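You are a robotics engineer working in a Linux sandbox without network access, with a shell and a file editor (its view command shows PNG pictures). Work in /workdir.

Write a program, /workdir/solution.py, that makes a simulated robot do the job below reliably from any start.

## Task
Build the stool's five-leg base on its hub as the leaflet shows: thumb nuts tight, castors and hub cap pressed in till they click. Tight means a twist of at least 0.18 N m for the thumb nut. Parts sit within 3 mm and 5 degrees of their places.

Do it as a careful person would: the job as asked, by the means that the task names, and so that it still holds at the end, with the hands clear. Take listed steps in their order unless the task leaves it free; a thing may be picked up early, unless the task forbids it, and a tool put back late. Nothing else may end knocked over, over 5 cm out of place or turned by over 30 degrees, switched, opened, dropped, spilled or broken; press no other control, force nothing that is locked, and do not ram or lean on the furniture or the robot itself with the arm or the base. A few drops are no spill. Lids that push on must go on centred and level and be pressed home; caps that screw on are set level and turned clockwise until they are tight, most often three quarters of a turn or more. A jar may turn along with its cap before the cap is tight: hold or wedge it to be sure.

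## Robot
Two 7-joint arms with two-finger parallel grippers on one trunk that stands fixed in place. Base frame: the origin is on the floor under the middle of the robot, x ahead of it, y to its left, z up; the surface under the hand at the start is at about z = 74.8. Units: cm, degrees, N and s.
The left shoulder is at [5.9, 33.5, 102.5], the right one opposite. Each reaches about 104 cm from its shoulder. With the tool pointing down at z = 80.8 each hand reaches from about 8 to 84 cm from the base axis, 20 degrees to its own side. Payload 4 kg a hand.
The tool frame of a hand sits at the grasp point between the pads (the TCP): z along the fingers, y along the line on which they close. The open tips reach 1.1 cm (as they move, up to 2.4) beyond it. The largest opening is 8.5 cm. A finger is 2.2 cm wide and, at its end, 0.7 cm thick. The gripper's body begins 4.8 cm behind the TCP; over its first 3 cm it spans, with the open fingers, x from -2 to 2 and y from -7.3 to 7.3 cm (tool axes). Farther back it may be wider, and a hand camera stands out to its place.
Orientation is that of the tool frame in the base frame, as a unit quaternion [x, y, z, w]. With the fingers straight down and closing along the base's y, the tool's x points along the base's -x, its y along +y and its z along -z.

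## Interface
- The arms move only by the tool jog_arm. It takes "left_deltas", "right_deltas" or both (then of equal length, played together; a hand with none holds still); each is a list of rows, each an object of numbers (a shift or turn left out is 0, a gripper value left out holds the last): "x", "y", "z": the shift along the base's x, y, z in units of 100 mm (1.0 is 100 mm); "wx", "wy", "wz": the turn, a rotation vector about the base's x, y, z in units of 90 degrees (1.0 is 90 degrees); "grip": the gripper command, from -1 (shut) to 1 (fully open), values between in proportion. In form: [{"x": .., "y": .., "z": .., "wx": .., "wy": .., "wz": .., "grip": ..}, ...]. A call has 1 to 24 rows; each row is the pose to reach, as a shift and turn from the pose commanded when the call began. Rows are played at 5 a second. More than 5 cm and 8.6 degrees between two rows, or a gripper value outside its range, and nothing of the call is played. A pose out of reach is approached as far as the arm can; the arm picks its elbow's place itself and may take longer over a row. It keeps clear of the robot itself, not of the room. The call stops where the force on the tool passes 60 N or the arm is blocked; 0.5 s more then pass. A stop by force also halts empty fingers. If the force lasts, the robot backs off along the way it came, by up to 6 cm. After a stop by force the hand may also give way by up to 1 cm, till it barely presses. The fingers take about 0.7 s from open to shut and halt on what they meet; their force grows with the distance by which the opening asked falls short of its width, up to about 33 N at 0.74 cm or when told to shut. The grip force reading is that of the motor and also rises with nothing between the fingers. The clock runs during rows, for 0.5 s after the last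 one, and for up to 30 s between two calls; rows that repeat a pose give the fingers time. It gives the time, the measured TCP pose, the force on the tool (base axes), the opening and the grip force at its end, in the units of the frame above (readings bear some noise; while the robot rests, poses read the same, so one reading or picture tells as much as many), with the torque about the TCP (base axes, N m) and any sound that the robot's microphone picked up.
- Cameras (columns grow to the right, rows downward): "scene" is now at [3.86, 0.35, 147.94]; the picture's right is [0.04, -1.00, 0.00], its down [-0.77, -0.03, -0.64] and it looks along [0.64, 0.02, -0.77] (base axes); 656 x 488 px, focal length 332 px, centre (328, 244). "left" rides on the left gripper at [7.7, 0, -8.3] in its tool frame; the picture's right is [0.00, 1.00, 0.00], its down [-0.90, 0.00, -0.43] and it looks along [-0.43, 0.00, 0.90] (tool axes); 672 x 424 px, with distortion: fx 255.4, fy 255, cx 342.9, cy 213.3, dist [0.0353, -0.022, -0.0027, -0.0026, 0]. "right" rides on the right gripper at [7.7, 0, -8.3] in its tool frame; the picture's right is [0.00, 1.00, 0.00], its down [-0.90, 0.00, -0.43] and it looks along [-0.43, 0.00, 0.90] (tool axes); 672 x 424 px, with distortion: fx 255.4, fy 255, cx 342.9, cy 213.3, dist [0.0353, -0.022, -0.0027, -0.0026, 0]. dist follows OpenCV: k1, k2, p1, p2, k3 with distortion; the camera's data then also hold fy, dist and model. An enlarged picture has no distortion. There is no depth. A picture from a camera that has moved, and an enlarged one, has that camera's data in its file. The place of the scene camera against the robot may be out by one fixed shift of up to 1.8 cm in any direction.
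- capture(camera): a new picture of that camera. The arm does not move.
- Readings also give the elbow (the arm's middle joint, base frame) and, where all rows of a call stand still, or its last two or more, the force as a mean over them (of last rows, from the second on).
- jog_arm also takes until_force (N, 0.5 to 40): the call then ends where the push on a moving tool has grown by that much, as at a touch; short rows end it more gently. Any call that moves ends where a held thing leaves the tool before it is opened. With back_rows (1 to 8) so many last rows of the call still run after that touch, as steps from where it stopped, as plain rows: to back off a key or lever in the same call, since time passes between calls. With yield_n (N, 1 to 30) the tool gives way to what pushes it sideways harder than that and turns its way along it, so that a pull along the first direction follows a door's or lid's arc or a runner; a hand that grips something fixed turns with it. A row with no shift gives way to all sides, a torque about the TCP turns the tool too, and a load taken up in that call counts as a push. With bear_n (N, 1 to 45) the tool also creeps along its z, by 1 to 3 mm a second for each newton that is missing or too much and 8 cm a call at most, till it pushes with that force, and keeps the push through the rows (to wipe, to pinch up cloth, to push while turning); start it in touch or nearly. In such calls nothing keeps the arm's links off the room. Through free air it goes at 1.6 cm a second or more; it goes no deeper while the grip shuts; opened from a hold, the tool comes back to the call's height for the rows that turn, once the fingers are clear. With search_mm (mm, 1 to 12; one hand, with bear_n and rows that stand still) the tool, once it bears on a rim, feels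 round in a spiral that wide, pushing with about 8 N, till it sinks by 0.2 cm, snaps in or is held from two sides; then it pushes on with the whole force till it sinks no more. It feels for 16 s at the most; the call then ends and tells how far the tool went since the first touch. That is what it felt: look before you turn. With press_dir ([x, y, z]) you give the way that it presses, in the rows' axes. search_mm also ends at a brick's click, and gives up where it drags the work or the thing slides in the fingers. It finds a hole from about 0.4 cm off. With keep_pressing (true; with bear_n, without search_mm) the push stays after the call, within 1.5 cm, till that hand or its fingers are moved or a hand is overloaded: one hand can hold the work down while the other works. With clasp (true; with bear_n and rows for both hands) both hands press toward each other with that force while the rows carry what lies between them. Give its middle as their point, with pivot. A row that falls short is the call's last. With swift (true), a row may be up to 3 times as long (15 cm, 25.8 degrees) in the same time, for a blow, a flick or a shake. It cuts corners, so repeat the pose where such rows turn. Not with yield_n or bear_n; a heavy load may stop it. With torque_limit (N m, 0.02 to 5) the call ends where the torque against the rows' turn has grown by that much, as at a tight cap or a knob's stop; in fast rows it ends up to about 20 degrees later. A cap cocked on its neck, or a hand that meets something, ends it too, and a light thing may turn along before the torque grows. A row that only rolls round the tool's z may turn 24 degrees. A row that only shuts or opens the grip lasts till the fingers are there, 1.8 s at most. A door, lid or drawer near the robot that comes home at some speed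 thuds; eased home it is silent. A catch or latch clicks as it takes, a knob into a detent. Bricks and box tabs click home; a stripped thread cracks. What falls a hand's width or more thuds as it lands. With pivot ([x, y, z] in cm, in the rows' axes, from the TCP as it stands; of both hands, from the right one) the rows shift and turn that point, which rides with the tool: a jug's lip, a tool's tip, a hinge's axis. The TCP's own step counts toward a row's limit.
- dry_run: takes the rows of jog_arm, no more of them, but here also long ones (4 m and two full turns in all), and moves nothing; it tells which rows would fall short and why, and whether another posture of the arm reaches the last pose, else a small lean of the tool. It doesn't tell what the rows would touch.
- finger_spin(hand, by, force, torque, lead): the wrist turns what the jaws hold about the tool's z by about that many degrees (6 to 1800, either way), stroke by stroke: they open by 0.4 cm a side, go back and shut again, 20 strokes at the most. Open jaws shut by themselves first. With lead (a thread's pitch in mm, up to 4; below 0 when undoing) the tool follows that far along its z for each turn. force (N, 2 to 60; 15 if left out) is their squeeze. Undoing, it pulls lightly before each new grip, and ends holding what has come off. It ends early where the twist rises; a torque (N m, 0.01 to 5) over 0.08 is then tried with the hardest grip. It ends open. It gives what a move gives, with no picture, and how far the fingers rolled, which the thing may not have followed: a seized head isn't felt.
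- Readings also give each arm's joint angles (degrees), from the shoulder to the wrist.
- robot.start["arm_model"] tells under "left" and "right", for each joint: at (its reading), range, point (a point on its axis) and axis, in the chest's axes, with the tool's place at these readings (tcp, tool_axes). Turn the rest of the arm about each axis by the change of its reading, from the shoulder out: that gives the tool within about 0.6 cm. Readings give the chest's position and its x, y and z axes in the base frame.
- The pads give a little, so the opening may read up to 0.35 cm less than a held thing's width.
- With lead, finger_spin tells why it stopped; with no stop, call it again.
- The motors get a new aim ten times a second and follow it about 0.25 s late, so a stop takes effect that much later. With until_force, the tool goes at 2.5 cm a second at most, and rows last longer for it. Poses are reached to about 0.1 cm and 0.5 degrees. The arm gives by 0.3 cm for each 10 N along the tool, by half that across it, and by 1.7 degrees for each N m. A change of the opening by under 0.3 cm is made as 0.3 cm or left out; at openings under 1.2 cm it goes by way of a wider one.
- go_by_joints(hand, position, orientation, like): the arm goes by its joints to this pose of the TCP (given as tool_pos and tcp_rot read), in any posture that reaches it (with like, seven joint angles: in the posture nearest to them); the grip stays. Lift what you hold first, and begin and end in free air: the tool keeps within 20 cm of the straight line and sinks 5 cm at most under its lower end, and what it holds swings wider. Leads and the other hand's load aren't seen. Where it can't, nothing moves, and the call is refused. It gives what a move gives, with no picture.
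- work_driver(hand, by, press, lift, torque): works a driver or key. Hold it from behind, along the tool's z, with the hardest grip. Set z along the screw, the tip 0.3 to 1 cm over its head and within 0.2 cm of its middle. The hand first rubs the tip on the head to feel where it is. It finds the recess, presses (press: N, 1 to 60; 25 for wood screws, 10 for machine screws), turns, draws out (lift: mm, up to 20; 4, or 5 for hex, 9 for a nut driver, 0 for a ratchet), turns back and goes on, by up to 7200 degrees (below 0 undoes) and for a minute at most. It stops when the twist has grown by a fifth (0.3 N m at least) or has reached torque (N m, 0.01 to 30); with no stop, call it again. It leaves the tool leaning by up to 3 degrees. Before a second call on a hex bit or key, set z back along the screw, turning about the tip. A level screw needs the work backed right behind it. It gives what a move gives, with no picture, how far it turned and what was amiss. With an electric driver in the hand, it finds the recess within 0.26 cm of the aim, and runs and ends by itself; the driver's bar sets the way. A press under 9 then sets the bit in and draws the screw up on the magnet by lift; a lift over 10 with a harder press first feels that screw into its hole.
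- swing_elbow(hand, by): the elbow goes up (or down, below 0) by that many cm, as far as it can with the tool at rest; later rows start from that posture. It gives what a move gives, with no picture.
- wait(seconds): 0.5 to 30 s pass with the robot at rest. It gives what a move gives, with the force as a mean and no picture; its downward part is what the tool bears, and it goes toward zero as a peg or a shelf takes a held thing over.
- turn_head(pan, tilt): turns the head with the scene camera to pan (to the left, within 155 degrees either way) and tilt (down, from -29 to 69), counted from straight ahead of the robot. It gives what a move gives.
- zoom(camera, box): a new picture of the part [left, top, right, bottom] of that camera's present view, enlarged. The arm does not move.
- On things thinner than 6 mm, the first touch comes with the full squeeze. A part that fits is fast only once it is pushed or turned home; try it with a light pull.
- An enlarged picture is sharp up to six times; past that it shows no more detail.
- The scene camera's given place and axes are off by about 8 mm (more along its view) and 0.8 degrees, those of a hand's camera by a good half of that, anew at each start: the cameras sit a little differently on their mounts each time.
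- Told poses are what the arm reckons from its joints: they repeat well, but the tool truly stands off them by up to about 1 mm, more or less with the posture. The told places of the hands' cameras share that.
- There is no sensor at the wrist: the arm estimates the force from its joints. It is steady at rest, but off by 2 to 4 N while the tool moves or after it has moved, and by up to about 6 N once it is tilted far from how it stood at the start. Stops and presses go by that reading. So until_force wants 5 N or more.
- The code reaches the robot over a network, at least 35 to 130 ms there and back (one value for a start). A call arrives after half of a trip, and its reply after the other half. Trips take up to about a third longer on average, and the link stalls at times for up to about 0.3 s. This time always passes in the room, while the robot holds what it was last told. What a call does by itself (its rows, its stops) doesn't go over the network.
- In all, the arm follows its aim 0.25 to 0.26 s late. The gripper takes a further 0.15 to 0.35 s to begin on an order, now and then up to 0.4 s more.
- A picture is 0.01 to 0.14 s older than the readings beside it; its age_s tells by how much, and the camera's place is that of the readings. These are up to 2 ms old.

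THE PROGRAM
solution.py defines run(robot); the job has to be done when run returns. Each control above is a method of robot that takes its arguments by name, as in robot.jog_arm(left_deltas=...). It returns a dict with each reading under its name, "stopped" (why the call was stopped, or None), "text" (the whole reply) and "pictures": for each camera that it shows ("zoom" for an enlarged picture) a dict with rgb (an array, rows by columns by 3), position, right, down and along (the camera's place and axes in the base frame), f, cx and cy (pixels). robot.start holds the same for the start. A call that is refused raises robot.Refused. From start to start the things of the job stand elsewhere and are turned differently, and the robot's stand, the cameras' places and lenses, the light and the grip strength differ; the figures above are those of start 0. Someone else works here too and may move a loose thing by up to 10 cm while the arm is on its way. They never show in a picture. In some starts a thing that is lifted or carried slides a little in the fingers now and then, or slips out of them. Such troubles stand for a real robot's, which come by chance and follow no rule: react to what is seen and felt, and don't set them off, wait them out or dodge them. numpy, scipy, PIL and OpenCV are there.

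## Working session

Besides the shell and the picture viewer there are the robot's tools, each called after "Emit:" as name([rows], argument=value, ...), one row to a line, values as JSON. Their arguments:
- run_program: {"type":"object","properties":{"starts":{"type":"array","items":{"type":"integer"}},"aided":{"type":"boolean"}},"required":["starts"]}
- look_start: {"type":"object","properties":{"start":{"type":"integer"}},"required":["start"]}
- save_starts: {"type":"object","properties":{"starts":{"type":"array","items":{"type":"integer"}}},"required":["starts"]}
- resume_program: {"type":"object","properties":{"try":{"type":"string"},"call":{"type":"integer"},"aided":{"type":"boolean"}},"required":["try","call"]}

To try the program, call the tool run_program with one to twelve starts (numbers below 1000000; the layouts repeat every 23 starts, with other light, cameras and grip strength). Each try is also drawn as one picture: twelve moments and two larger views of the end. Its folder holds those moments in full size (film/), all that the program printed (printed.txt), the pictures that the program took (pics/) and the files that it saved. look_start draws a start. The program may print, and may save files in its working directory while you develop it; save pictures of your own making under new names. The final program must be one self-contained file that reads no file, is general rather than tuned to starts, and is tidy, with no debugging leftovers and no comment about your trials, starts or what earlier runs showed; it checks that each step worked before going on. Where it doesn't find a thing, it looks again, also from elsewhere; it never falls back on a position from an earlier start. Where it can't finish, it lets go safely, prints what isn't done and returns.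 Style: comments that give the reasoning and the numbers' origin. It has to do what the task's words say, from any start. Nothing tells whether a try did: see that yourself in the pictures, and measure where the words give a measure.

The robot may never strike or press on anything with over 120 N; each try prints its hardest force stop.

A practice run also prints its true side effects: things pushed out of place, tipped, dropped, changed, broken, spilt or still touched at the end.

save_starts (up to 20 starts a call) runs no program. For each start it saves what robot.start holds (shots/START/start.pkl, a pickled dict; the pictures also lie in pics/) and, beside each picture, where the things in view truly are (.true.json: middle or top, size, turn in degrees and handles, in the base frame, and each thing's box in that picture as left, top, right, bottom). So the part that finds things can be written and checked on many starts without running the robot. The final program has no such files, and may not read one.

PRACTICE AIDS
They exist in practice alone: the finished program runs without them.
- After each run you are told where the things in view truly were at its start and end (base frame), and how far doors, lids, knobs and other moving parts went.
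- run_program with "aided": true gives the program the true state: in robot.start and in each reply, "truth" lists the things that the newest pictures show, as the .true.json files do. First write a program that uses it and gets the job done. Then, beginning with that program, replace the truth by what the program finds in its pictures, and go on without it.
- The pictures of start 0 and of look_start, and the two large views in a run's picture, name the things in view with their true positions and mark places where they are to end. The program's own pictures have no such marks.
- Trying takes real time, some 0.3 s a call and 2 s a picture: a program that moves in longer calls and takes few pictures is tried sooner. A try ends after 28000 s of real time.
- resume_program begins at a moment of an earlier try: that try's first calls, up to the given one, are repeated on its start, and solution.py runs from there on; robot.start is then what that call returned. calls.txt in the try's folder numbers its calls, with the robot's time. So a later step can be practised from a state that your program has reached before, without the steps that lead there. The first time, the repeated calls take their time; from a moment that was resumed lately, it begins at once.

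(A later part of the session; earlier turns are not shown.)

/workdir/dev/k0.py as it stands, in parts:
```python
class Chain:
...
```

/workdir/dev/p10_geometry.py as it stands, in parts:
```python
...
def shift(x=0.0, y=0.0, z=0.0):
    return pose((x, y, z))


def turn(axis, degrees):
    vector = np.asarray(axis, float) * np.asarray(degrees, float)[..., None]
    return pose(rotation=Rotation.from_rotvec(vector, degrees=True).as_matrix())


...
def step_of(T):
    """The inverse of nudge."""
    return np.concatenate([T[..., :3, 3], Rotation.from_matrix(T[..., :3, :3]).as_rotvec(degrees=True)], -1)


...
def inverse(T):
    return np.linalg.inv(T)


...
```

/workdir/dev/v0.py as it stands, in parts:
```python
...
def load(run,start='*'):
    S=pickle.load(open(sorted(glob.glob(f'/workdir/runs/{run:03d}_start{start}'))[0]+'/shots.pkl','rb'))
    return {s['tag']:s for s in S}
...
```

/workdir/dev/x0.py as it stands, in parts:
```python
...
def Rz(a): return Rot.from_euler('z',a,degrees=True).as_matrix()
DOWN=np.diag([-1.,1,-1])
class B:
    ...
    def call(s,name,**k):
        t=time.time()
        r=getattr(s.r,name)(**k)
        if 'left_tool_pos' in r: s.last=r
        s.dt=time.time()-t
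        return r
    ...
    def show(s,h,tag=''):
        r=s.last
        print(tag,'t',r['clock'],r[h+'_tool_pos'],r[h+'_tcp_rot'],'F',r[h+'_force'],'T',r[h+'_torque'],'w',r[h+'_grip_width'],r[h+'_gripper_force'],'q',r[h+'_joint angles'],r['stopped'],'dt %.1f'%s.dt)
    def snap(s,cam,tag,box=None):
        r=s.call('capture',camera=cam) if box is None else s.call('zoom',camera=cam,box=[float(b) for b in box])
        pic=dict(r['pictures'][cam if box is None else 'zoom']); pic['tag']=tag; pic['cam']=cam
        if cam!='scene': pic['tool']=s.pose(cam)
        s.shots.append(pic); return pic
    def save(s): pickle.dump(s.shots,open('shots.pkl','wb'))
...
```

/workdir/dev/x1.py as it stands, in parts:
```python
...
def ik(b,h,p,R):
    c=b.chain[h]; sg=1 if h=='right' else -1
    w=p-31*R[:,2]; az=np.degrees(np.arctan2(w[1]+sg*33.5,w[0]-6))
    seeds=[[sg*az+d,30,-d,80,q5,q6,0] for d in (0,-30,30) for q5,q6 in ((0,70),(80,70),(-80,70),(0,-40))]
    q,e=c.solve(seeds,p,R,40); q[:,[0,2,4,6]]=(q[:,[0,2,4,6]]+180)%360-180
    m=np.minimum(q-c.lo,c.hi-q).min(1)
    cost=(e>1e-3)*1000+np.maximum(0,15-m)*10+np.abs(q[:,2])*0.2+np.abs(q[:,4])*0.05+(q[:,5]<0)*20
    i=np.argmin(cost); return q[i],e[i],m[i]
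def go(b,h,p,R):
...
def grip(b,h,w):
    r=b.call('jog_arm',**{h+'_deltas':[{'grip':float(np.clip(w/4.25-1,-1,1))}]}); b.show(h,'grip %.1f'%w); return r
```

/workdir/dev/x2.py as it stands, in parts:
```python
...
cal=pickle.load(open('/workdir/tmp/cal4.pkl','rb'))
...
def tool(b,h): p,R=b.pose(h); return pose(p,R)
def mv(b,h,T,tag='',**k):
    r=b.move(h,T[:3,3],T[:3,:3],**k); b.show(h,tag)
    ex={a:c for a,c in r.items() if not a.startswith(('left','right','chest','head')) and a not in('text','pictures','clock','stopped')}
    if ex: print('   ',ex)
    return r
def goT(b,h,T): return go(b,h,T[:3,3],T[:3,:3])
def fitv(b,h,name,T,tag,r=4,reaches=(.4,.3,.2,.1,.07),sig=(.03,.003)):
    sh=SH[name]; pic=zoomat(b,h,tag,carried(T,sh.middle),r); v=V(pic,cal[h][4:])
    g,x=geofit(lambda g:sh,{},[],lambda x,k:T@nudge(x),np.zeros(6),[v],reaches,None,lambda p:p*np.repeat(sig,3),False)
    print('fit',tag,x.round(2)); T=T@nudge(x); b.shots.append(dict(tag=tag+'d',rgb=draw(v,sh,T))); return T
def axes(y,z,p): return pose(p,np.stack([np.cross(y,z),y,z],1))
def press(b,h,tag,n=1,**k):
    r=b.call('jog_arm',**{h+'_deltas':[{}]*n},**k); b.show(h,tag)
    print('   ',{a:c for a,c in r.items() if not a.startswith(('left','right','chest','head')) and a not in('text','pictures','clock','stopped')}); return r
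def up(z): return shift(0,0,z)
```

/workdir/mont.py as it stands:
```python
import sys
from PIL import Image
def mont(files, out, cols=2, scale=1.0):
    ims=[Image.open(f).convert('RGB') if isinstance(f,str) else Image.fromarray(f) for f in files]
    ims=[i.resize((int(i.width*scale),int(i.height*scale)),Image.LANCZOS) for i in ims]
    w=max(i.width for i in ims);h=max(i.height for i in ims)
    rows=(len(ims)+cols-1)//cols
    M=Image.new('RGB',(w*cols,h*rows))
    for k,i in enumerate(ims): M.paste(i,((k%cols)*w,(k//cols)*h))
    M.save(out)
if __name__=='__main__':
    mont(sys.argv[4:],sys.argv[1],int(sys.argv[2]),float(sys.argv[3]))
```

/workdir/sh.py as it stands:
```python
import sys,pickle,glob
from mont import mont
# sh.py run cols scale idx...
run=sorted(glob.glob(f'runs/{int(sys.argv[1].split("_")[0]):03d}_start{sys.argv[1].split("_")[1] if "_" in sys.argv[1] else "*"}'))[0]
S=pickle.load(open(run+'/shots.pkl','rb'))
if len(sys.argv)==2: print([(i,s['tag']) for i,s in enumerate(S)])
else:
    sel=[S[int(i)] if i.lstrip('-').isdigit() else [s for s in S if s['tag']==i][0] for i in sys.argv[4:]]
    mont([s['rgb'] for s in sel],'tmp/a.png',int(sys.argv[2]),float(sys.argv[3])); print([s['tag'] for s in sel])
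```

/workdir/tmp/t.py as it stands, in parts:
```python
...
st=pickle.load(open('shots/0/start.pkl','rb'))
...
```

Emit:
run_program(starts=[0], aided=true)

```text
start 0: the program ran to its end; ended at 87 s after 37 calls; force stops 0; side effects: none; picture: runs/006_start0/film.png
truly, at the start (base frame, cm): stool leg middle [46.6, 23.7, 75.2], turned 179.0 degrees; stool leg middle [35.6, 41.8, 75.2], turned -84.0 degrees; stool leg middle [48.9, 37.1, 75.2], turned -82.0 degrees; stool leg middle [56.9, 41.2, 75.2], turned -83.0 degrees; stool leg middle [74.1, 36.5, 75.2], turned 31.0 degrees; clamp ring middle [41.1, -34.4, 76.2], turned -70.0 degrees; thumb nut middle [70.1, -2.1, 75.2], turned 72.0 degrees; stool castor middle [62.6, -10.0, 76.2], turned 124.0 degrees; thumb nut middle [54.3, -30.2, 76.0], turned 26.0 degrees; stool castor middle [48.6, -15.0, 76.4], turned 178.0 degrees; thumb nut middle [56.9, -35.8, 76.0], turned -86.0 degrees; stool castor middle [56.6, 11.8, 77.4], turned -139.0 degrees; thumb nut middle [80.4, -31.5, 75.2], turned 94.0 degrees; stool castor middle [56.6, -19.3, 78.1], turned -90.0 degrees; thumb nut middle [60.1, -43.9, 75.1], turned -52.0 degrees; stool castor middle [72.7, -22.9, 76.2], turned 70.0 degrees
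truly, at the end (base frame, cm): stool leg middle [46.6, 23.7, 75.2], turned 179.0 degrees; stool leg middle [35.6, 41.8, 75.2], turned -84.0 degrees; stool leg middle [48.9, 37.1, 75.2], turned -82.0 degrees; stool leg middle [56.9, 41.2, 75.2], turned -83.0 degrees; stool leg middle [74.1, 36.5, 75.2], turned 31.0 degrees; clamp ring middle [41.1, -34.4, 76.2], turned -70.0 degrees; thumb nut middle [70.1, -2.1, 75.2], turned 72.0 degrees; stool castor middle [42.5, -19.1, 78.6], turned 148.0 degrees; thumb nut middle [54.3, -30.2, 76.0], turned 26.0 degrees; stool castor middle [48.6, -15.0, 76.4], turned 178.0 degrees; thumb nut middle [56.9, -35.8, 76.0], turned -86.0 degrees; stool castor middle [56.6, 11.8, 77.4], turned -139.0 degrees; thumb nut middle [80.4, -31.5, 75.2], turned 94.0 degrees; stool castor middle [56.6, -19.3, 78.1], turned -90.0 degrees; stool castor middle [72.7, -22.9, 76.2], turned 70.0 degrees; hub cap middle [72.5, -12.0, 74.9], turned 9.0 degrees
```

```bash
cd /workdir; sed -E 's/ q \[[^]]*\]//; s/ dt [0-9.]+//' runs/006_start0/log.txt | cut -c1-330;  python3 sh.py 6 3 0.7 Ad Cd sc1 D Dd sc2 E Fd
```

```text
[ 35.  50. 105.][-33.   5.  -2. 101.   0.  74. 120.] t 2.9 [34.96, 49.97, 105.0] [-0.706, 0.708, -0.001, 0.0] F [-1.1, 0.4, 0.0] T [0.16, -0.09, -0.1] w 8.51 0.0 None
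[63.46 -9.54 86.62][22. 51. -1. 60.  1. 69. 11.] t 10.2 [63.42, -9.48, 86.59] [0.958, 0.288, 0.0, -0.002] F [-0.2, 0.3, 0.5] T [0.09, -0.12, -0.02] w 8.51 0.0 None
grip 6.5 t 11.4 [63.51, -9.5, 86.59] [0.958, 0.288, 0.0, -0.002] F [-0.9, 0.0, 0.5] T [0.04, -0.19, -0.15] w 6.51 0.0 None
down t 15.9 [63.46, -9.58, 76.95] [0.957, 0.289, -0.001, 0.001] F [-0.6, 0.4, 3.0] T [-0.09, 0.03, -0.12] w 6.56 1.2 None
    {'truth': [{'name': 'stool leg', 'centre': [46.6, 23.7, 75.2], 'size': [15.8, 3.2, 2.4], 'yaw': 179.0, 'tilt': 0, 'foot_top_z': [74.0, 76.4]}, {'name': 'stool leg', 'centre': [35.6, 41.8, 75.2], 'size': [15.8, 3.2, 2.4], 'yaw': -84.0, 'tilt': 0, 'foot_top_z': [74.0, 76.4]}, {'name': 'stool leg', 'centre': [48.9, 37.1, 75.2],
grip 0.0 t 17.6 [63.54, -9.34, 77.3] [0.957, 0.29, 0.002, -0.003] F [-2.9, 2.1, 6.0] T [0.09, 0.2, 0.06] w 4.84 32.6 None
lift t 18.9 [63.33, -9.76, 87.97] [0.957, 0.289, -0.003, 0.004] F [1.6, 0.7, -0.6] T [0.0, 0.09, -0.08] w 4.84 32.5 None
    {'truth': [{'name': 'stool leg', 'centre': [46.6, 23.7, 75.2], 'size': [15.8, 3.2, 2.4], 'yaw': 179.0, 'tilt': 0, 'foot_top_z': [74.0, 76.4]}, {'name': 'stool leg', 'centre': [35.6, 41.8, 75.2], 'size': [15.8, 3.2, 2.4], 'yaw': -84.0, 'tilt': 0, 'foot_top_z': [74.0, 76.4]}, {'name': 'stool leg', 'centre': [48.9, 37.1, 75.2],
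fit A [ 0.01 -0.38 -0.16  5.14 -1.35  0.6 ]
[ 45.13 -50.41  88.99][-29.  28.  -1. 102.  -5.  53. 122.] t 25.4 [45.14, -50.38, 89.02] [0.7, 0.713, 0.037, -0.028] F [2.9, 1.0, -2.0] T [-0.09, 0.38, 0.07] w 4.84 32.9 None
 t 26.6 [45.11, -50.47, 77.94] [0.697, 0.716, 0.033, -0.028] F [2.0, -1.1, -2.6] T [0.17, 0.31, -0.18] w 4.84 32.8 None
    {'truth': [{'name': 'stool leg', 'centre': [46.6, 23.7, 75.2], 'size': [15.8, 3.2, 2.4], 'yaw': 179.0, 'tilt': 0, 'foot_top_z': [74.0, 76.4]}, {'name': 'stool leg', 'centre': [35.6, 41.8, 75.2], 'size': [15.8, 3.2, 2.4], 'yaw': -84.0, 'tilt': 0, 'foot_top_z': [74.0, 76.4]}, {'name': 'stool leg', 'centre': [48.9, 37.1, 75.2],
set t 27.9 [45.11, -50.46, 77.45] [0.697, 0.716, 0.032, -0.028] F [-0.2, -0.6, -1.2] T [0.28, 0.09, -0.09] w 4.84 33.0 stopped in row 4 (right hand): the force on the tool changed by as much as was asked; the commanded pose now lies on the row's line, as far along as the tool got
    {'stopped in row 4 (right hand)': "the force on the tool changed by as much as was asked; the commanded pose now lies on the row's line, as far along as the tool got", 'truth': [{'name': 'stool leg', 'centre': [46.6, 23.7, 75.2], 'size': [15.8, 3.2, 2.4], 'yaw': 179.0, 'tilt': 0, 'foot_top_z': [74.0, 76.4]}, {'name': 'stool 
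grip 6.5 t 29.1 [45.11, -50.46, 77.45] [0.697, 0.716, 0.032, -0.028] F [0.1, -0.9, -1.6] T [0.3, 0.06, -0.09] w 6.51 0.0 None
 t 30.2 [45.16, -50.41, 85.01] [0.697, 0.716, 0.038, -0.027] F [1.0, -0.3, -2.4] T [0.14, 0.12, -0.05] w 6.51 0.1 None
    {'truth': [{'name': 'stool leg', 'centre': [46.6, 23.7, 75.2], 'size': [15.8, 3.2, 2.4], 'yaw': 179.0, 'tilt': 0, 'foot_top_z': [74.0, 76.4]}, {'name': 'stool leg', 'centre': [35.6, 41.8, 75.2], 'size': [15.8, 3.2, 2.4], 'yaw': -84.0, 'tilt': 0, 'foot_top_z': [74.0, 76.4]}, {'name': 'stool leg', 'centre': [48.9, 37.1, 75.2],
fit B [ 0.07  0.03  0.04 -0.2   1.42  0.12]
[[  0.019  -1.      0.016  45.061]
 [ -0.709  -0.025  -0.704 -50.358]
 [  0.705   0.002  -0.71   76.782]
 [  0.      0.      0.      1.   ]]
[ 44.98 -46.84  92.33][  11.   29.   -1.  114.   53.   61. -137.] t 44.1 [44.99, -46.79, 92.28] [0.661, -0.645, 0.272, 0.269] F [-2.2, 1.5, -3.6] T [-0.4, -0.23, -0.09] w 6.51 0.0 None
 t 45.4 [45.01, -46.82, 80.36] [0.663, -0.645, 0.274, 0.264] F [-0.3, -0.4, -1.0] T [-0.04, -0.04, -0.05] w 6.51 0.1 None
    {'truth': [{'name': 'stool leg', 'centre': [46.6, 23.7, 75.2], 'size': [15.8, 3.2, 2.4], 'yaw': 179.0, 'tilt': 0, 'foot_top_z': [74.0, 76.4]}, {'name': 'stool leg', 'centre': [35.6, 41.8, 75.2], 'size': [15.8, 3.2, 2.4], 'yaw': -84.0, 'tilt': 0, 'foot_top_z': [74.0, 76.4]}, {'name': 'stool leg', 'centre': [48.9, 37.1, 75.2],
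in t 48.2 [44.99, -50.45, 76.81] [0.664, -0.644, 0.27, 0.268] F [-0.6, 1.8, -3.1] T [-0.43, -0.13, -0.08] w 6.51 0.0 None
    {'truth': [{'name': 'stool leg', 'centre': [46.6, 23.7, 75.2], 'size': [15.8, 3.2, 2.4], 'yaw': 179.0, 'tilt': 0, 'foot_top_z': [74.0, 76.4]}, {'name': 'stool leg', 'centre': [35.6, 41.8, 75.2], 'size': [15.8, 3.2, 2.4], 'yaw': -84.0, 'tilt': 0, 'foot_top_z': [74.0, 76.4]}, {'name': 'stool leg', 'centre': [48.9, 37.1, 75.2],
grip 0.0 t 49.9 [44.97, -50.42, 76.82] [0.662, -0.646, 0.269, 0.269] F [0.1, 2.5, -2.2] T [-0.44, 0.07, -0.19] w 4.8 32.9 None
lift t 51.3 [45.07, -50.33, 91.75] [0.662, -0.646, 0.272, 0.265] F [-0.9, 2.2, -5.5] T [-0.53, -0.23, -0.11] w 4.8 32.0 None
    {'truth': [{'name': 'stool leg', 'centre': [46.6, 23.7, 75.2], 'size': [15.8, 3.2, 2.4], 'yaw': 179.0, 'tilt': 0, 'foot_top_z': [74.0, 76.4]}, {'name': 'stool leg', 'centre': [35.6, 41.8, 75.2], 'size': [15.8, 3.2, 2.4], 'yaw': -84.0, 'tilt': 0, 'foot_top_z': [74.0, 76.4]}, {'name': 'stool leg', 'centre': [48.9, 37.1, 75.2],
fit C [-0.09 -0.05  0.12 -0.31 -0.87 -1.3 ]
(0, -90, array([41., 55., -1., 89., 34., 74., 28.]), np.float64(0.0), 43)
(15, -75, array([45., 51., -2., 98., 43., 65., 29.]), np.float64(0.0), 47)
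(30, -60, array([ 49.,  48.,  -0., 109.,  54.,  56.,  27.]), np.float64(0.0), 36)
(45, -45, array([ 52.,  45.,  -0., 120.,  69.,  48.,  21.]), np.float64(0.0), 25)
(60, -30, array([ 44.,  45., -11., 130.,  93.,  52.,  10.]), np.float64(0.0), 15)
(75, -15, array([ 43.,  44., -10., 141., 116.,  53.,  -1.]), np.float64(0.0), 4)
(90, 0, array([ 22.,  51., -29., 150., 133.,  72.,   6.]), np.float64(0.0), -5)
(105, 15, array([ 16.,  51., -18., 156., 161.,  73.,   8.]), np.float64(0.0), -11)
(120, 30, array([  -4.,   52.,  -20.,  156., -177.,   68.,   26.]), np.float64(0.0), -11)
(135, 45, array([ -28.,   52.,  -32.,  150., -164.,   45.,   45.]), np.float64(0.0), -5)
(150, 60, array([ -31.,   48.,  -26.,  141., -125.,   30.,   23.]), np.float64(0.0), 4)
(165, 75, array([-42.,  52., -38., 131., -72.,  17., -16.]), np.float64(0.0), 14)
(180, 90, array([-14.,  45.,   1., 121., -63.,  50., -16.]), np.float64(0.0), 24)
(195, 105, array([-12.,  48.,   1., 110., -48.,  58., -22.]), np.float64(0.0), 35)
(210, 120, array([-10.,  51.,  -1.,  99., -36.,  66., -24.]), np.float64(0.0), 46)
(225, 135, array([ -6.,  54.,  -2.,  89., -27.,  74., -23.]), np.float64(0.0), 43)
(240, 150, array([ -0.,  58.,  -1.,  81., -20.,  83., -19.]), np.float64(0.0), 34)
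(255, 165, array([  5.,  60.,  -0.,  73., -14.,  89., -13.]), np.float64(0.0), 28)
(270, -180, array([11., 63.,  0., 68., -7., 94., -7.]), np.float64(0.0), 23)
(285, -165, array([16., 64., -1., 65., -0., 96.,  0.]), np.float64(0.0), 21)
(300, -150, array([22., 64.,  1., 65.,  6., 96.,  9.]), np.float64(0.0), 21)
(315, -135, array([27., 63.,  1., 67., 12., 93., 16.]), np.float64(0.0), 24)
(330, -120, array([32., 61.,  0., 73., 19., 88., 21.]), np.float64(0.0), 29)
(345, -105, array([36., 58., -1., 80., 27., 81., 26.]), np.float64(0.0), 36)
[ 42.21 -19.71  91.6 ][-48.  26. -46. 137. -76.  23. -40.] t 60.7 [42.22, -19.67, 91.58] [-0.472, 0.796, 0.188, 0.33] F [-0.3, 0.2, -1.8] T [0.46, -0.26, -0.03] w 4.8 32.0 None
 t 62.3 [42.2, -19.71, 82.58] [-0.471, 0.796, 0.187, 0.33] F [0.0, -1.1, 0.2] T [0.32, 0.06, -0.15] w 4.8 32.4 None
    {'truth': [{'name': 'stool leg', 'centre': [46.6, 23.7, 75.2], 'size': [15.8, 3.2, 2.4], 'yaw': 179.0, 'tilt': 0, 'foot_top_z': [74.0, 76.4]}, {'name': 'stool leg', 'centre': [35.6, 41.8, 75.2], 'size': [15.8, 3.2, 2.4], 'yaw': -84.0, 'tilt': 0, 'foot_top_z': [74.0, 76.4]}, {'name': 'stool leg', 'centre': [48.9, 37.1, 75.2],
fit D [ 0.1  -0.02  0.    1.36 -0.04  1.47]
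 t 63.2 [42.24, -19.82, 81.84] [-0.459, 0.797, 0.189, 0.345] F [0.5, 0.6, 0.5] T [0.11, 0.06, -0.02] w 4.8 32.9 None
    {'truth': [{'name': 'stool leg', 'centre': [46.6, 23.7, 75.2], 'size': [15.8, 3.2, 2.4], 'yaw': 179.0, 'tilt': 0, 'foot_top_z': [74.0, 76.4]}, {'name': 'stool leg', 'centre': [35.6, 41.8, 75.2], 'size': [15.8, 3.2, 2.4], 'yaw': -84.0, 'tilt': 0, 'foot_top_z': [74.0, 76.4]}, {'name': 'stool leg', 'centre': [48.9, 37.1, 75.2],
ins t 65.9 [42.31, -19.74, 79.52] [-0.462, 0.796, 0.184, 0.345] F [-0.4, -0.3, 1.2] T [0.19, -0.06, -0.07] w 4.8 32.3 stopped in row 9 (right hand): the force on the tool changed by as much as was asked; the commanded pose now lies on the row's line, as far along as the tool got
    {'stopped in row 9 (right hand)': "the force on the tool changed by as much as was asked; the commanded pose now lies on the row's line, as far along as the tool got", 'truth': [{'name': 'stool leg', 'centre': [46.6, 23.7, 75.2], 'size': [15.8, 3.2, 2.4], 'yaw': 179.0, 'tilt': 0, 'foot_top_z': [74.0, 76.4]}, {'name': 'stool 
rest [-0.018 -0.033 -0.063  0.029  0.566  0.167]
search t 83.0 [42.33, -19.68, 79.53] [-0.453, 0.8, 0.182, 0.348] F [0.6, 0.2, 4.9] T [0.68, -0.2, 0.05] w 4.8 31.8 None
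    {'the right tool went since the first touch': [-0.01, 0.07, -0.01], 'truth': [{'name': 'stool leg', 'centre': [46.6, 23.7, 75.2], 'size': [15.8, 3.2, 2.4], 'yaw': 179.0, 'tilt': 0, 'foot_top_z': [74.0, 76.4]}, {'name': 'stool leg', 'centre': [35.6, 41.8, 75.2], 'size': [15.8, 3.2, 2.4], 'yaw': -84.0, 'tilt': 0, 'foot_top_z':
rest [-0.019 -0.096 -0.051 -0.195  0.468 -1.009]
grip 6.5 t 84.7 [42.34, -19.68, 79.53] [-0.452, 0.8, 0.182, 0.349] F [-0.2, -1.9, -1.5] T [0.62, -0.08, 0.04] w 6.56 0.1 None
 t 86.0 [39.9, -23.47, 83.36] [-0.451, 0.803, 0.181, 0.345] F [-1.4, 0.5, -4.0] T [0.69, -0.56, -0.14] w 6.56 0.1 None
    {'truth': [{'name': 'stool leg', 'centre': [46.6, 23.7, 75.2], 'size': [15.8, 3.2, 2.4], 'yaw': 179.0, 'tilt': 0, 'foot_top_z': [74.0, 76.4]}, {'name': 'stool leg', 'centre': [35.6, 41.8, 75.2], 'size': [15.8, 3.2, 2.4], 'yaw': -84.0, 'tilt': 0, 'foot_top_z': [74.0, 76.4]}, {'name': 'stool leg', 'centre': [48.9, 37.1, 75.2],
 t 87.3 [39.83, -23.46, 91.34] [-0.451, 0.803, 0.181, 0.345] F [0.0, -0.2, -3.1] T [0.59, -0.26, -0.17] w 6.56 0.1 None
    {'truth': [{'name': 'stool leg', 'centre': [46.6, 23.7, 75.2], 'size': [15.8, 3.2, 2.4], 'yaw': 179.0, 'tilt': 0, 'foot_top_z': [74.0, 76.4]}, {'name': 'stool leg', 'centre': [35.6, 41.8, 75.2], 'size': [15.8, 3.2, 2.4], 'yaw': -84.0, 'tilt': 0, 'foot_top_z': [74.0, 76.4]}, {'name': 'stool leg', 'centre': [48.9, 37.1, 75.2],
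fit F [ 0.08 -0.05 -0.04 -0.15  3.01 -2.26]
['Ad', 'Cd', 'sc1', 'D', 'Dd', 'sc2', 'E', 'Fd']
```

View /workdir/tmp/a.png

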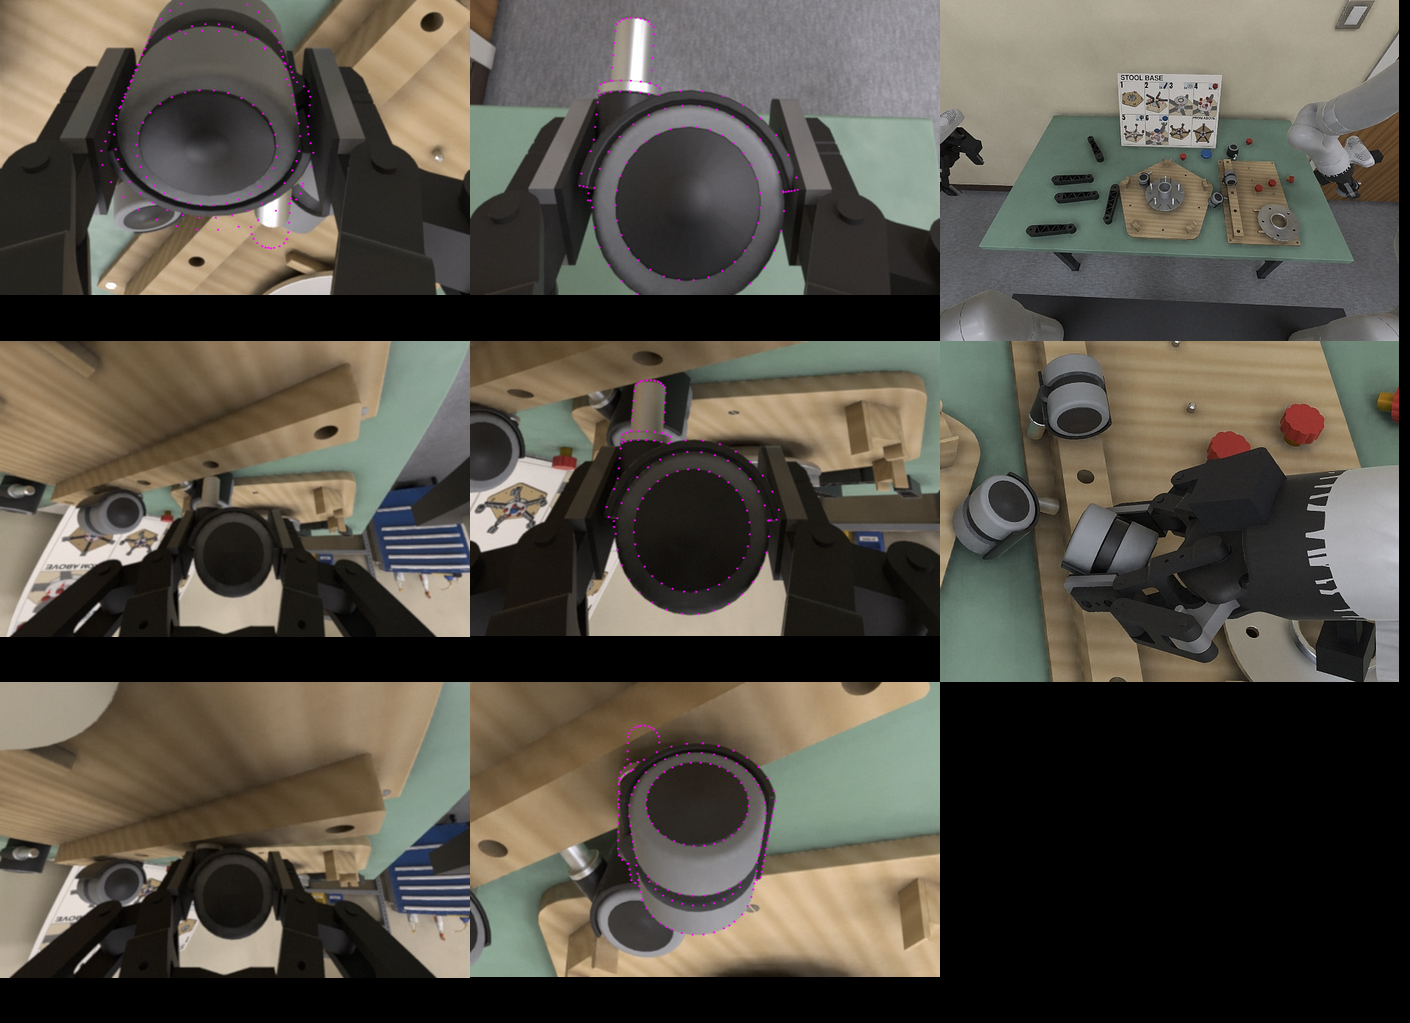

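```bash
cd /workdir; python3 - <<'EOF'
import re
s=open('dev/x2.py').read()
s=s.replace("('text','pictures','clock','stopped')","('text','pictures','clock','stopped','truth') and not a.startswith('stopped')")
s+='''
def show2(s,h,tag=''):
    r=s.last
    if tag and tag[0]!='[': print(tag,r[h+'_tool_pos'],'F',r[h+'_force'],'T',r[h+'_torque'],'w',r[h+'_grip_width'],(r['stopped'] or '')[:70])
B.show=show2
def mk2(robot):
    b=B(robot); st=pickle.load(open('/workdir/shots/0/start.pkl','rb'))
    b.chain={h:Chain(st['arm_model'][h],np.array(st['chest position'])) for h in ('left','right')}
    if 'left_tool_pos' not in b.last: b.call('wait',seconds=0.5)
    return b
HUB={h:shift(*cal[h][:3])@turn(EZ,-0.33) for h in cal}
def best(b,h,Gs,Ts):
    sc=[min((lambda r:r[2]-1000*(r[1]>1e-3))(ik(b,h,(T@G)[:3,3],(T@G)[:3,:3])) for T in Ts) for G in Gs]
    return Gs[int(np.argmax(sc))]
def pick(b,h,name,T,Gs,Tg,w,tag,r,look=True):
    G=best(b,h,Gs,[T,Tg]); goT(b,h,up(10)@T@G); grip(b,h,w)
    if look: T=fitv(b,h,name,T,tag+'pre',r)
    mv(b,h,T@G,'down',step=1.5,until_force=8); grip(b,h,0); mv(b,h,up(12)@T@G)
    return G
def rest(b,h,Tg,G): print('   rest',step_of(inverse(Tg)@tool(b,h)@inverse(G)).round(2))
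'''
open('dev/x2.py','w').write(s)
EOF
cat dev/x0.py dev/k0.py dev/x1.py dev/x2.py > solution.py; cat >> solution.py <<'EOF'
def run(robot):
    b=mk2(robot); h='left'
    go(b,'right',[35,-50,105],Rz(-90)@DOWN)
    T=shift(56.6,11.8,77.4)@turn(EZ,-139)@turn(EX,90)@shift(0,0,1.4)
    Tg=shift(62,52,76.2)@turn(EZ,-139)@turn(EX,90)
    G=axes(EZ,-EY,[.1,1.6,0]); G=pick(b,h,'castor',T,[G,G@turn(EZ,180)],Tg,6,'c',4,False) if False else None
    G=axes(EX,-EY,[-.12,1.4,-.5]); G=pick(b,h,'castor',T,[G,G@turn(EZ,180)],Tg,6,'c',4,False)
    goT(b,h,up(12)@Tg@G); mv(b,h,up(1)@Tg@G); mv(b,h,up(-.3)@Tg@G,'set',step=.3,until_force=6); grip(b,h,6.5); mv(b,h,up(12)@Tg@G)
    for k,(x,y,yaw),off in zip((2,3,4,0,1),((46.6,23.7,179),(35.6,41.8,-84),(48.9,37.1,-82),(56.9,41.2,-83),(74.1,36.5,31)),(0,0,.1,.2,.3)):
        T=shift(x,y,74)@turn(EZ,yaw)@shift(-6.25); Tg=HUB[h]@turn(EZ,72*k)@shift(5.2)
        G=axes(EY,-EZ,[4.5,0,2.9])
        print('leg',k)
        G=pick(b,h,'leg',T,[G,G@turn(EZ,180)],Tg,5,f'l{k}',9); print('cam to',G[0,0])
        goT(b,h,up(11)@Tg@G); mv(b,h,up(4.3)@Tg@G)
        G=inverse(fitv(b,h,'leg',tool(b,h)@inverse(G),f'l{k}',8))@tool(b,h)
        mv(b,h,up(4.0)@Tg@shift(off)@G); rest(b,h,Tg,G)
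        mv(b,h,up(-.3)@Tg@shift(off)@G,'ins',step=.4,until_force=6); rest(b,h,Tg,G)
        if (tool(b,h)@inverse(G))[2,3]>Tg[2,3]+2:
            press(b,h,'search',bear_n=8,search_mm=5); rest(b,h,Tg,G)
        grip(b,h,4.5); mv(b,h,up(11)@Tg@G); fitv(b,h,'leg',Tg,f'l{k}end',9)
    go(b,'left',[35,50,105],Rz(90)@DOWN)
    b.snap('scene','sc',[240,210,410,350])
    b.save()
EOF
```

```text
(no output)
```

Emit:
resume_program(try="006_start0", call=37, aided=true)

```text
start 0: the program ran to its end; ended at 267 s after 99 calls; force stops 0; side effects: none; picture: runs/007_start0/film.png
truly, at the start (base frame, cm): stool leg middle [46.6, 23.7, 75.2], turned 179.0 degrees; stool leg middle [35.6, 41.8, 75.2], turned -84.0 degrees; stool leg middle [48.9, 37.1, 75.2], turned -82.0 degrees; stool leg middle [56.9, 41.2, 75.2], turned -83.0 degrees; stool leg middle [74.1, 36.5, 75.2], turned 31.0 degrees; clamp ring middle [41.1, -34.4, 76.2], turned -70.0 degrees; thumb nut middle [70.1, -2.1, 75.2], turned 72.0 degrees; stool castor middle [62.6, -10.0, 76.2], turned 124.0 degrees; thumb nut middle [54.3, -30.2, 76.0], turned 26.0 degrees; stool castor middle [48.6, -15.0, 76.4], turned 178.0 degrees; thumb nut middle [56.9, -35.8, 76.0], turned -86.0 degrees; stool castor middle [56.6, 11.8, 77.4], turned -139.0 degrees; thumb nut middle [80.4, -31.5, 75.2], turned 94.0 degrees; stool castor middle [56.6, -19.3, 78.1], turned -90.0 degrees; thumb nut middle [60.1, -43.9, 75.1], turned -52.0 degrees; stool castor middle [72.7, -22.9, 76.2], turned 70.0 degrees
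truly, at the end (base frame, cm): stool leg middle [40.8, 11.4, 79.4], turned 142.0 degrees; stool leg middle [40.7, -2.3, 78.8], turned -145.0 degrees; stool leg middle [53.5, -6.5, 78.8], turned -73.0 degrees; stool leg middle [61.6, 4.5, 78.8], turned 0.0 degrees; stool leg middle [53.6, 15.4, 78.8], turned 71.0 degrees; clamp ring middle [41.1, -34.4, 76.2], turned -70.0 degrees; thumb nut middle [70.1, -2.1, 75.2], turned 72.0 degrees; stool castor middle [42.5, -19.1, 78.6], turned 148.0 degrees; thumb nut middle [54.3, -30.2, 76.0], turned 26.0 degrees; stool castor middle [48.6, -15.0, 76.4], turned 178.0 degrees; thumb nut middle [56.9, -35.8, 76.0], turned -86.0 degrees; stool castor middle [63.2, 51.1, 76.2], turned -139.0 degrees; thumb nut middle [80.4, -31.5, 75.2], turned 94.0 degrees; stool castor middle [56.6, -19.3, 78.1], turned -90.0 degrees; thumb nut middle [60.1, -43.9, 75.1], turned -52.0 degrees; stool castor middle [72.7, -22.9, 76.2], turned 70.0 degrees
```

```bash
cd /workdir; ls runs; grep -v "^grip [456]\|^down" runs/007_start0/log.txt | cut -c1-150;  python3 sh.py 7 3 0.7 l2d l3d l4d l0d l1endd sc
```

```text
002_start0
003_start0
004_start0
005_start0
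006_start0
007_start0
grip 0.0 [56.12, 12.46, 80.76] F [-0.2, 0.7, 4.0] T [-0.11, -0.07, -0.15] w 4.6 
set [62.59, 51.65, 79.44] F [-1.3, 0.3, 1.3] T [0.16, -0.07, -0.11] w 4.6 stopped in row 3 (left hand): the force on the tool changed by as much
leg 2
fit l2pre [0.01 0.14 0.02 0.21 0.41 0.25]
grip 0.0 [48.34, 23.51, 77.28] F [-0.8, -0.6, 3.2] T [0.16, -0.01, -0.2] w 3.08 
cam to -1.0
fit l2 [ 0.15  0.18 -0.54  2.16 -2.46 -0.33]
   rest [ 0.02 -0.05  4.    0.1   0.12 -0.26]
ins [42.14, 10.16, 84.37] F [-1.6, -0.9, 0.2] T [0.37, -0.23, -0.07] w 3.08 stopped in row 4 (left hand): the force on the tool changed by as much
   rest [ 0.01  0.03  3.52  0.1   0.12 -0.26]
search [42.1, 10.18, 81.29] F [-1.8, 0.7, 0.4] T [-0.15, -0.23, -0.12] w 3.08 stopped in row 1 (left hand): it sank and bears again, or is held from
    {'the left tool went since the first touch': [0.01, 0.0, -2.97]}
   rest [ 0.21  0.07  0.23 -0.36 -2.58 -1.03]
fit l2end [-0.09  0.07  0.58 -0.37  2.61 -0.99]
leg 3
fit l3pre [ 0.03 -0.17 -0.09 -0.42 -0.27  0.71]
grip 0.0 [35.28, 43.58, 76.79] F [-0.4, 0.3, -0.9] T [0.23, -0.18, -0.06] w 3.08 
cam to 1.0
fit l3 [ 0.03 -0.08  0.09  0.75  0.66  0.81]
   rest [ 0.02 -0.01  3.98 -0.22 -0.11  0.06]
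ins [42.13, -1.26, 80.37] F [-0.2, 1.4, 1.2] T [-0.04, -0.11, 0.02] w 3.08 stopped in row 11 (left hand): the force on the tool changed by as muc
   rest [ 0.01 -0.06 -0.1  -0.19 -0.    0.17]
fit l3end [-0.    0.05 -0.11  0.76 -0.24  0.06]
leg 4
fit l4pre [ 0.06  0.02 -0.04 -0.1   0.11  0.31]
grip 0.0 [48.72, 38.74, 76.78] F [-0.3, 1.3, 1.1] T [0.11, -0.21, -0.14] w 3.04 
cam to -1.0
fit l4 [-0.02  0.    0.01  0.16  0.04 -0.26]
   rest [ 0.11 -0.06  3.89 -0.21  0.34  0.05]
ins [52.99, -4.89, 80.4] F [-1.2, 0.2, 2.0] T [0.25, -0.17, 0.15] w 3.04 
   rest [ 0.04  0.06 -0.09  0.25  0.11  0.05]
fit l4end [ 0.05  0.08 -0.07  0.19 -0.03  0.15]
leg 0
fit l0pre [ 0.14 -0.08 -0.11 -0.56 -0.44  0.01]
grip 0.0 [56.61, 42.76, 76.86] F [0.3, 0.1, 1.0] T [0.21, 0.11, -0.06] w 3.04 
cam to 1.0
fit l0 [-0.54 -0.16  0.08 -0.62  3.1   0.71]
   rest [ 0.1  -0.08  3.97 -0.16  0.35  0.01]
ins [60.04, 4.41, 80.61] F [-3.3, 0.3, 0.1] T [0.12, -0.07, -0.15] w 3.04 stopped in row 11 (left hand): the force on the tool changed by as muc
   rest [-0.01 -0.01 -0.07 -0.16  0.23  0.24]
fit l0end [ 0.01 -0.16  0.02 -2.66  0.53  0.54]
leg 1
fit l1pre [-0.13 -0.31 -0.05 -3.62 -0.12  0.57]
grip 0.0 [72.51, 35.49, 76.85] F [-0.7, 0.6, -0.2] T [0.13, -0.16, -0.29] w 3.12 
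cam to 1.0
fit l1 [-0.01 -0.02 -0.01  3.01  0.31  0.69]
   rest [ 0.23  0.09  4.02 -0.19 -0.21 -0.29]
ins [52.92, 13.74, 81.37] F [-1.6, -1.9, -0.1] T [0.15, 0.1, -0.04] w 3.08 stopped in row 10 (left hand): the force on the tool changed by as muc
   rest [ 0.1  -0.    0.85 -0.01  0.24  0.11]
fit l1end [-0.05 -0.02 -0.1   0.12 -0.22  0.22]
['l2d', 'l3d', 'l4d', 'l0d', 'l1endd', 'sc']
```

View /workdir/tmp/a.png

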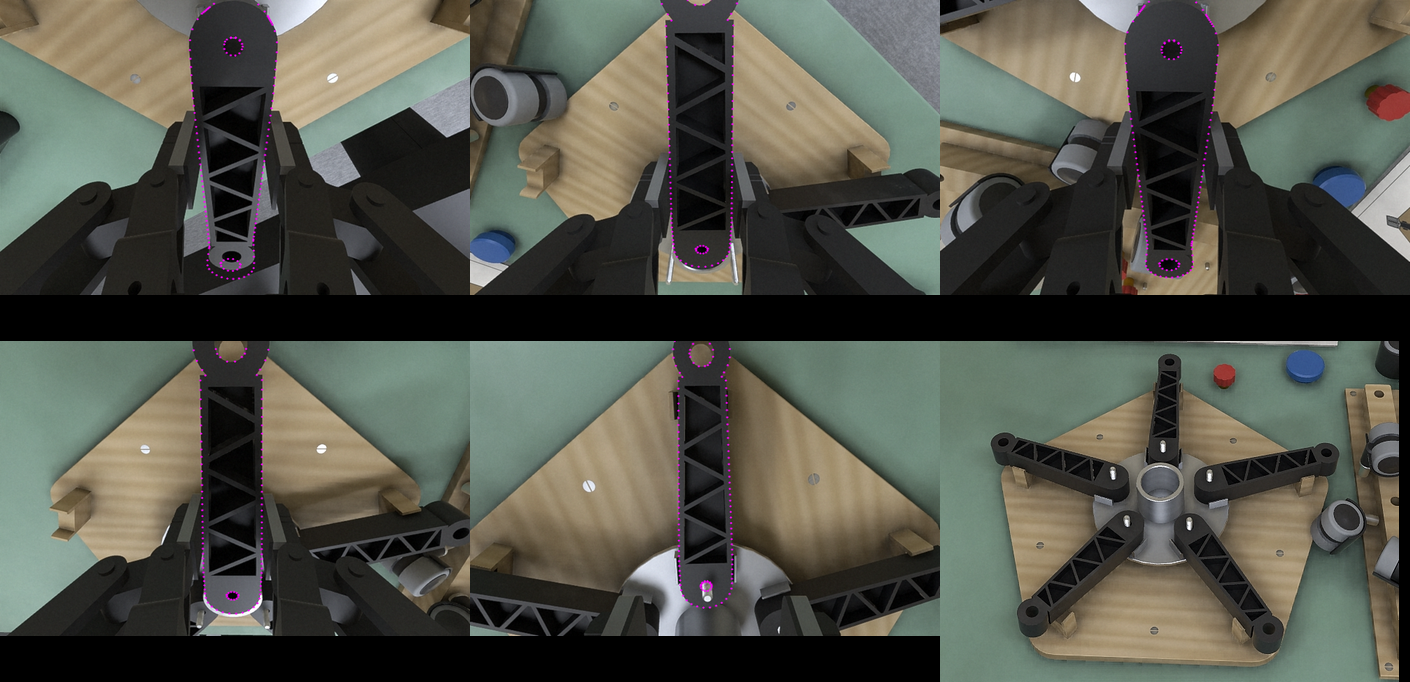

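```bash
cd /workdir; cat dev/x0.py dev/k0.py dev/x1.py dev/x2.py > solution.py; cat >> solution.py <<'EOF'
def run(robot):
    b=mk2(robot); h='left'
    Tg=HUB[h]@turn(EZ,144)@shift(5.2); G=axes(EY,-EZ,[5.5,0,3.3]); G=best(b,h,[G,G@turn(EZ,180)],[Tg])
    goT(b,h,up(8)@Tg@G); grip(b,h,5); mv(b,h,Tg@G); grip(b,h,0); mv(b,h,up(-1)@Tg@G,'seat',step=.3,until_force=6); grip(b,h,5); mv(b,h,up(12)@Tg@G)
    go(b,'left',[35,50,105],Rz(90)@DOWN)
    h='right'
    T=shift(41.1,-34.4,75.6)@turn(EZ,-52); Tg=HUB[h]@shift(0,0,2.4)
    G=axes(EY,-EZ,[0,0,.5+2.02])
    G=pick(b,h,'ring',T,[G],Tg,7.5,'r',8)
    goT(b,h,up(8)@Tg@G); mv(b,h,up(2.5)@Tg@G)
    G=inverse(fitv(b,h,'ring',tool(b,h)@inverse(G),'r',8))@tool(b,h)
    mv(b,h,up(2.0)@Tg@G); rest(b,h,Tg,G)
    mv(b,h,up(-.3)@Tg@G,'ins',step=.3,until_force=6); rest(b,h,Tg,G)
    if (tool(b,h)@inverse(G))[2,3]>Tg[2,3]+.5:
        press(b,h,'search',bear_n=8,search_mm=4); rest(b,h,Tg,G)
    grip(b,h,7.5); mv(b,h,up(11)@Tg@G); fitv(b,h,'ring',Tg,'rend',8)
    for k,(x,y,z),off in zip((0,2,3),((54.3,-30.2,74.8),(56.9,-35.8,74.8),(70.1,-2.1,74)),(0,.15,0)):
        T=shift(x,y,z); Tg=HUB[h]@turn(EZ,72*k)@shift(5.2,0,2.85)@turn(EZ,-72*k)
        G=axes(EY,-EZ,[0,0,1.25+2.4])@turn(EZ,90)
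        print('nut',k)
        G=pick(b,h,'nut',T,[G],Tg,4.5,f'n{k}',2.5)
        goT(b,h,up(8)@Tg@G); mv(b,h,up(1.5)@Tg@G)
        G=inverse(fitv(b,h,'nut',tool(b,h)@inverse(G),f'n{k}',2.5,sig=(.03,.05)))@tool(b,h)
        W=Tg@G; W[:3,:3]=tool(b,h)[:3,:3]
        mv(b,h,up(1.3)@shift(off)@W); rest(b,h,Tg,G)
        mv(b,h,up(-.3)@shift(off)@W,'ins',step=.2,until_force=5); rest(b,h,Tg,G)
        if k==2: press(b,h,'search',bear_n=6,search_mm=3); rest(b,h,Tg,G)
        b.snap(h,f'n{k}on',[250,150,430,320])
        for i in range(3):
            r=b.call('finger_spin',hand=h,by=1800,lead=1.0,torque=0.25,force=15); b.show(h,'spin'); rest(b,h,Tg,G)
            print({a:c for a,c in r.items() if not a.startswith(('left_','right_','chest','head')) and a not in('text','pictures','truth')}, b.dt)
            b.snap(h,f'n{k}s{i}',[250,150,430,320])
            if r['stopped']: break
        grip(b,h,4); mv(b,h,up(8)@W); fitv(b,h,'nut',Tg,f'n{k}end',3,sig=(.03,.05))
    b.save()
EOF
```

```text
(no output)
```

Emit:
resume_program(try="007_start0", call=136, aided=true)

```text
start 0: the program ran to its end; ended at 935 s after 98 calls; force stops 0; side effects: none; picture: runs/008_start0/film.png
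truly, at the start (base frame, cm): stool leg middle [46.6, 23.7, 75.2], turned 179.0 degrees; stool leg middle [35.6, 41.8, 75.2], turned -84.0 degrees; stool leg middle [48.9, 37.1, 75.2], turned -82.0 degrees; stool leg middle [56.9, 41.2, 75.2], turned -83.0 degrees; stool leg middle [74.1, 36.5, 75.2], turned 31.0 degrees; clamp ring middle [41.1, -34.4, 76.2], turned -70.0 degrees; thumb nut middle [70.1, -2.1, 75.2], turned 72.0 degrees; stool castor middle [62.6, -10.0, 76.2], turned 124.0 degrees; thumb nut middle [54.3, -30.2, 76.0], turned 26.0 degrees; stool castor middle [48.6, -15.0, 76.4], turned 178.0 degrees; thumb nut middle [56.9, -35.8, 76.0], turned -86.0 degrees; stool castor middle [56.6, 11.8, 77.4], turned -139.0 degrees; thumb nut middle [80.4, -31.5, 75.2], turned 94.0 degrees; stool castor middle [56.6, -19.3, 78.1], turned -90.0 degrees; thumb nut middle [60.1, -43.9, 75.1], turned -52.0 degrees; stool castor middle [72.7, -22.9, 76.2], turned 70.0 degrees
truly, at the end (base frame, cm): stool leg middle [62.1, 30.2, 75.2], turned 152.0 degrees; stool leg middle [40.8, -2.2, 78.8], turned -144.0 degrees; stool leg middle [53.5, -6.5, 78.8], turned -73.0 degrees; stool leg middle [58.3, 44.0, 75.2], turned -69.0 degrees; stool leg middle [53.6, 15.4, 78.8], turned 71.0 degrees; clamp ring middle [40.8, -34.5, 76.2], turned -71.0 degrees; thumb nut middle [45.8, 1.4, 81.6], turned 74.0 degrees; stool castor middle [42.5, -19.1, 78.6], turned 148.0 degrees; thumb nut middle [55.2, 4.5, 81.6], turned 27.0 degrees; stool castor middle [48.6, -15.0, 76.4], turned 178.0 degrees; thumb nut middle [45.8, 7.6, 81.6], turned -70.0 degrees; stool castor middle [63.2, 51.1, 76.2], turned -139.0 degrees; thumb nut middle [80.4, -31.5, 75.2], turned 94.0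 degrees; stool castor middle [56.6, -19.3, 78.1], turned -90.0 degrees; thumb nut middle [60.1, -43.9, 75.1], turned -52.0 degrees; stool castor middle [72.7, -22.9, 76.2], turned 70.0 degrees
```

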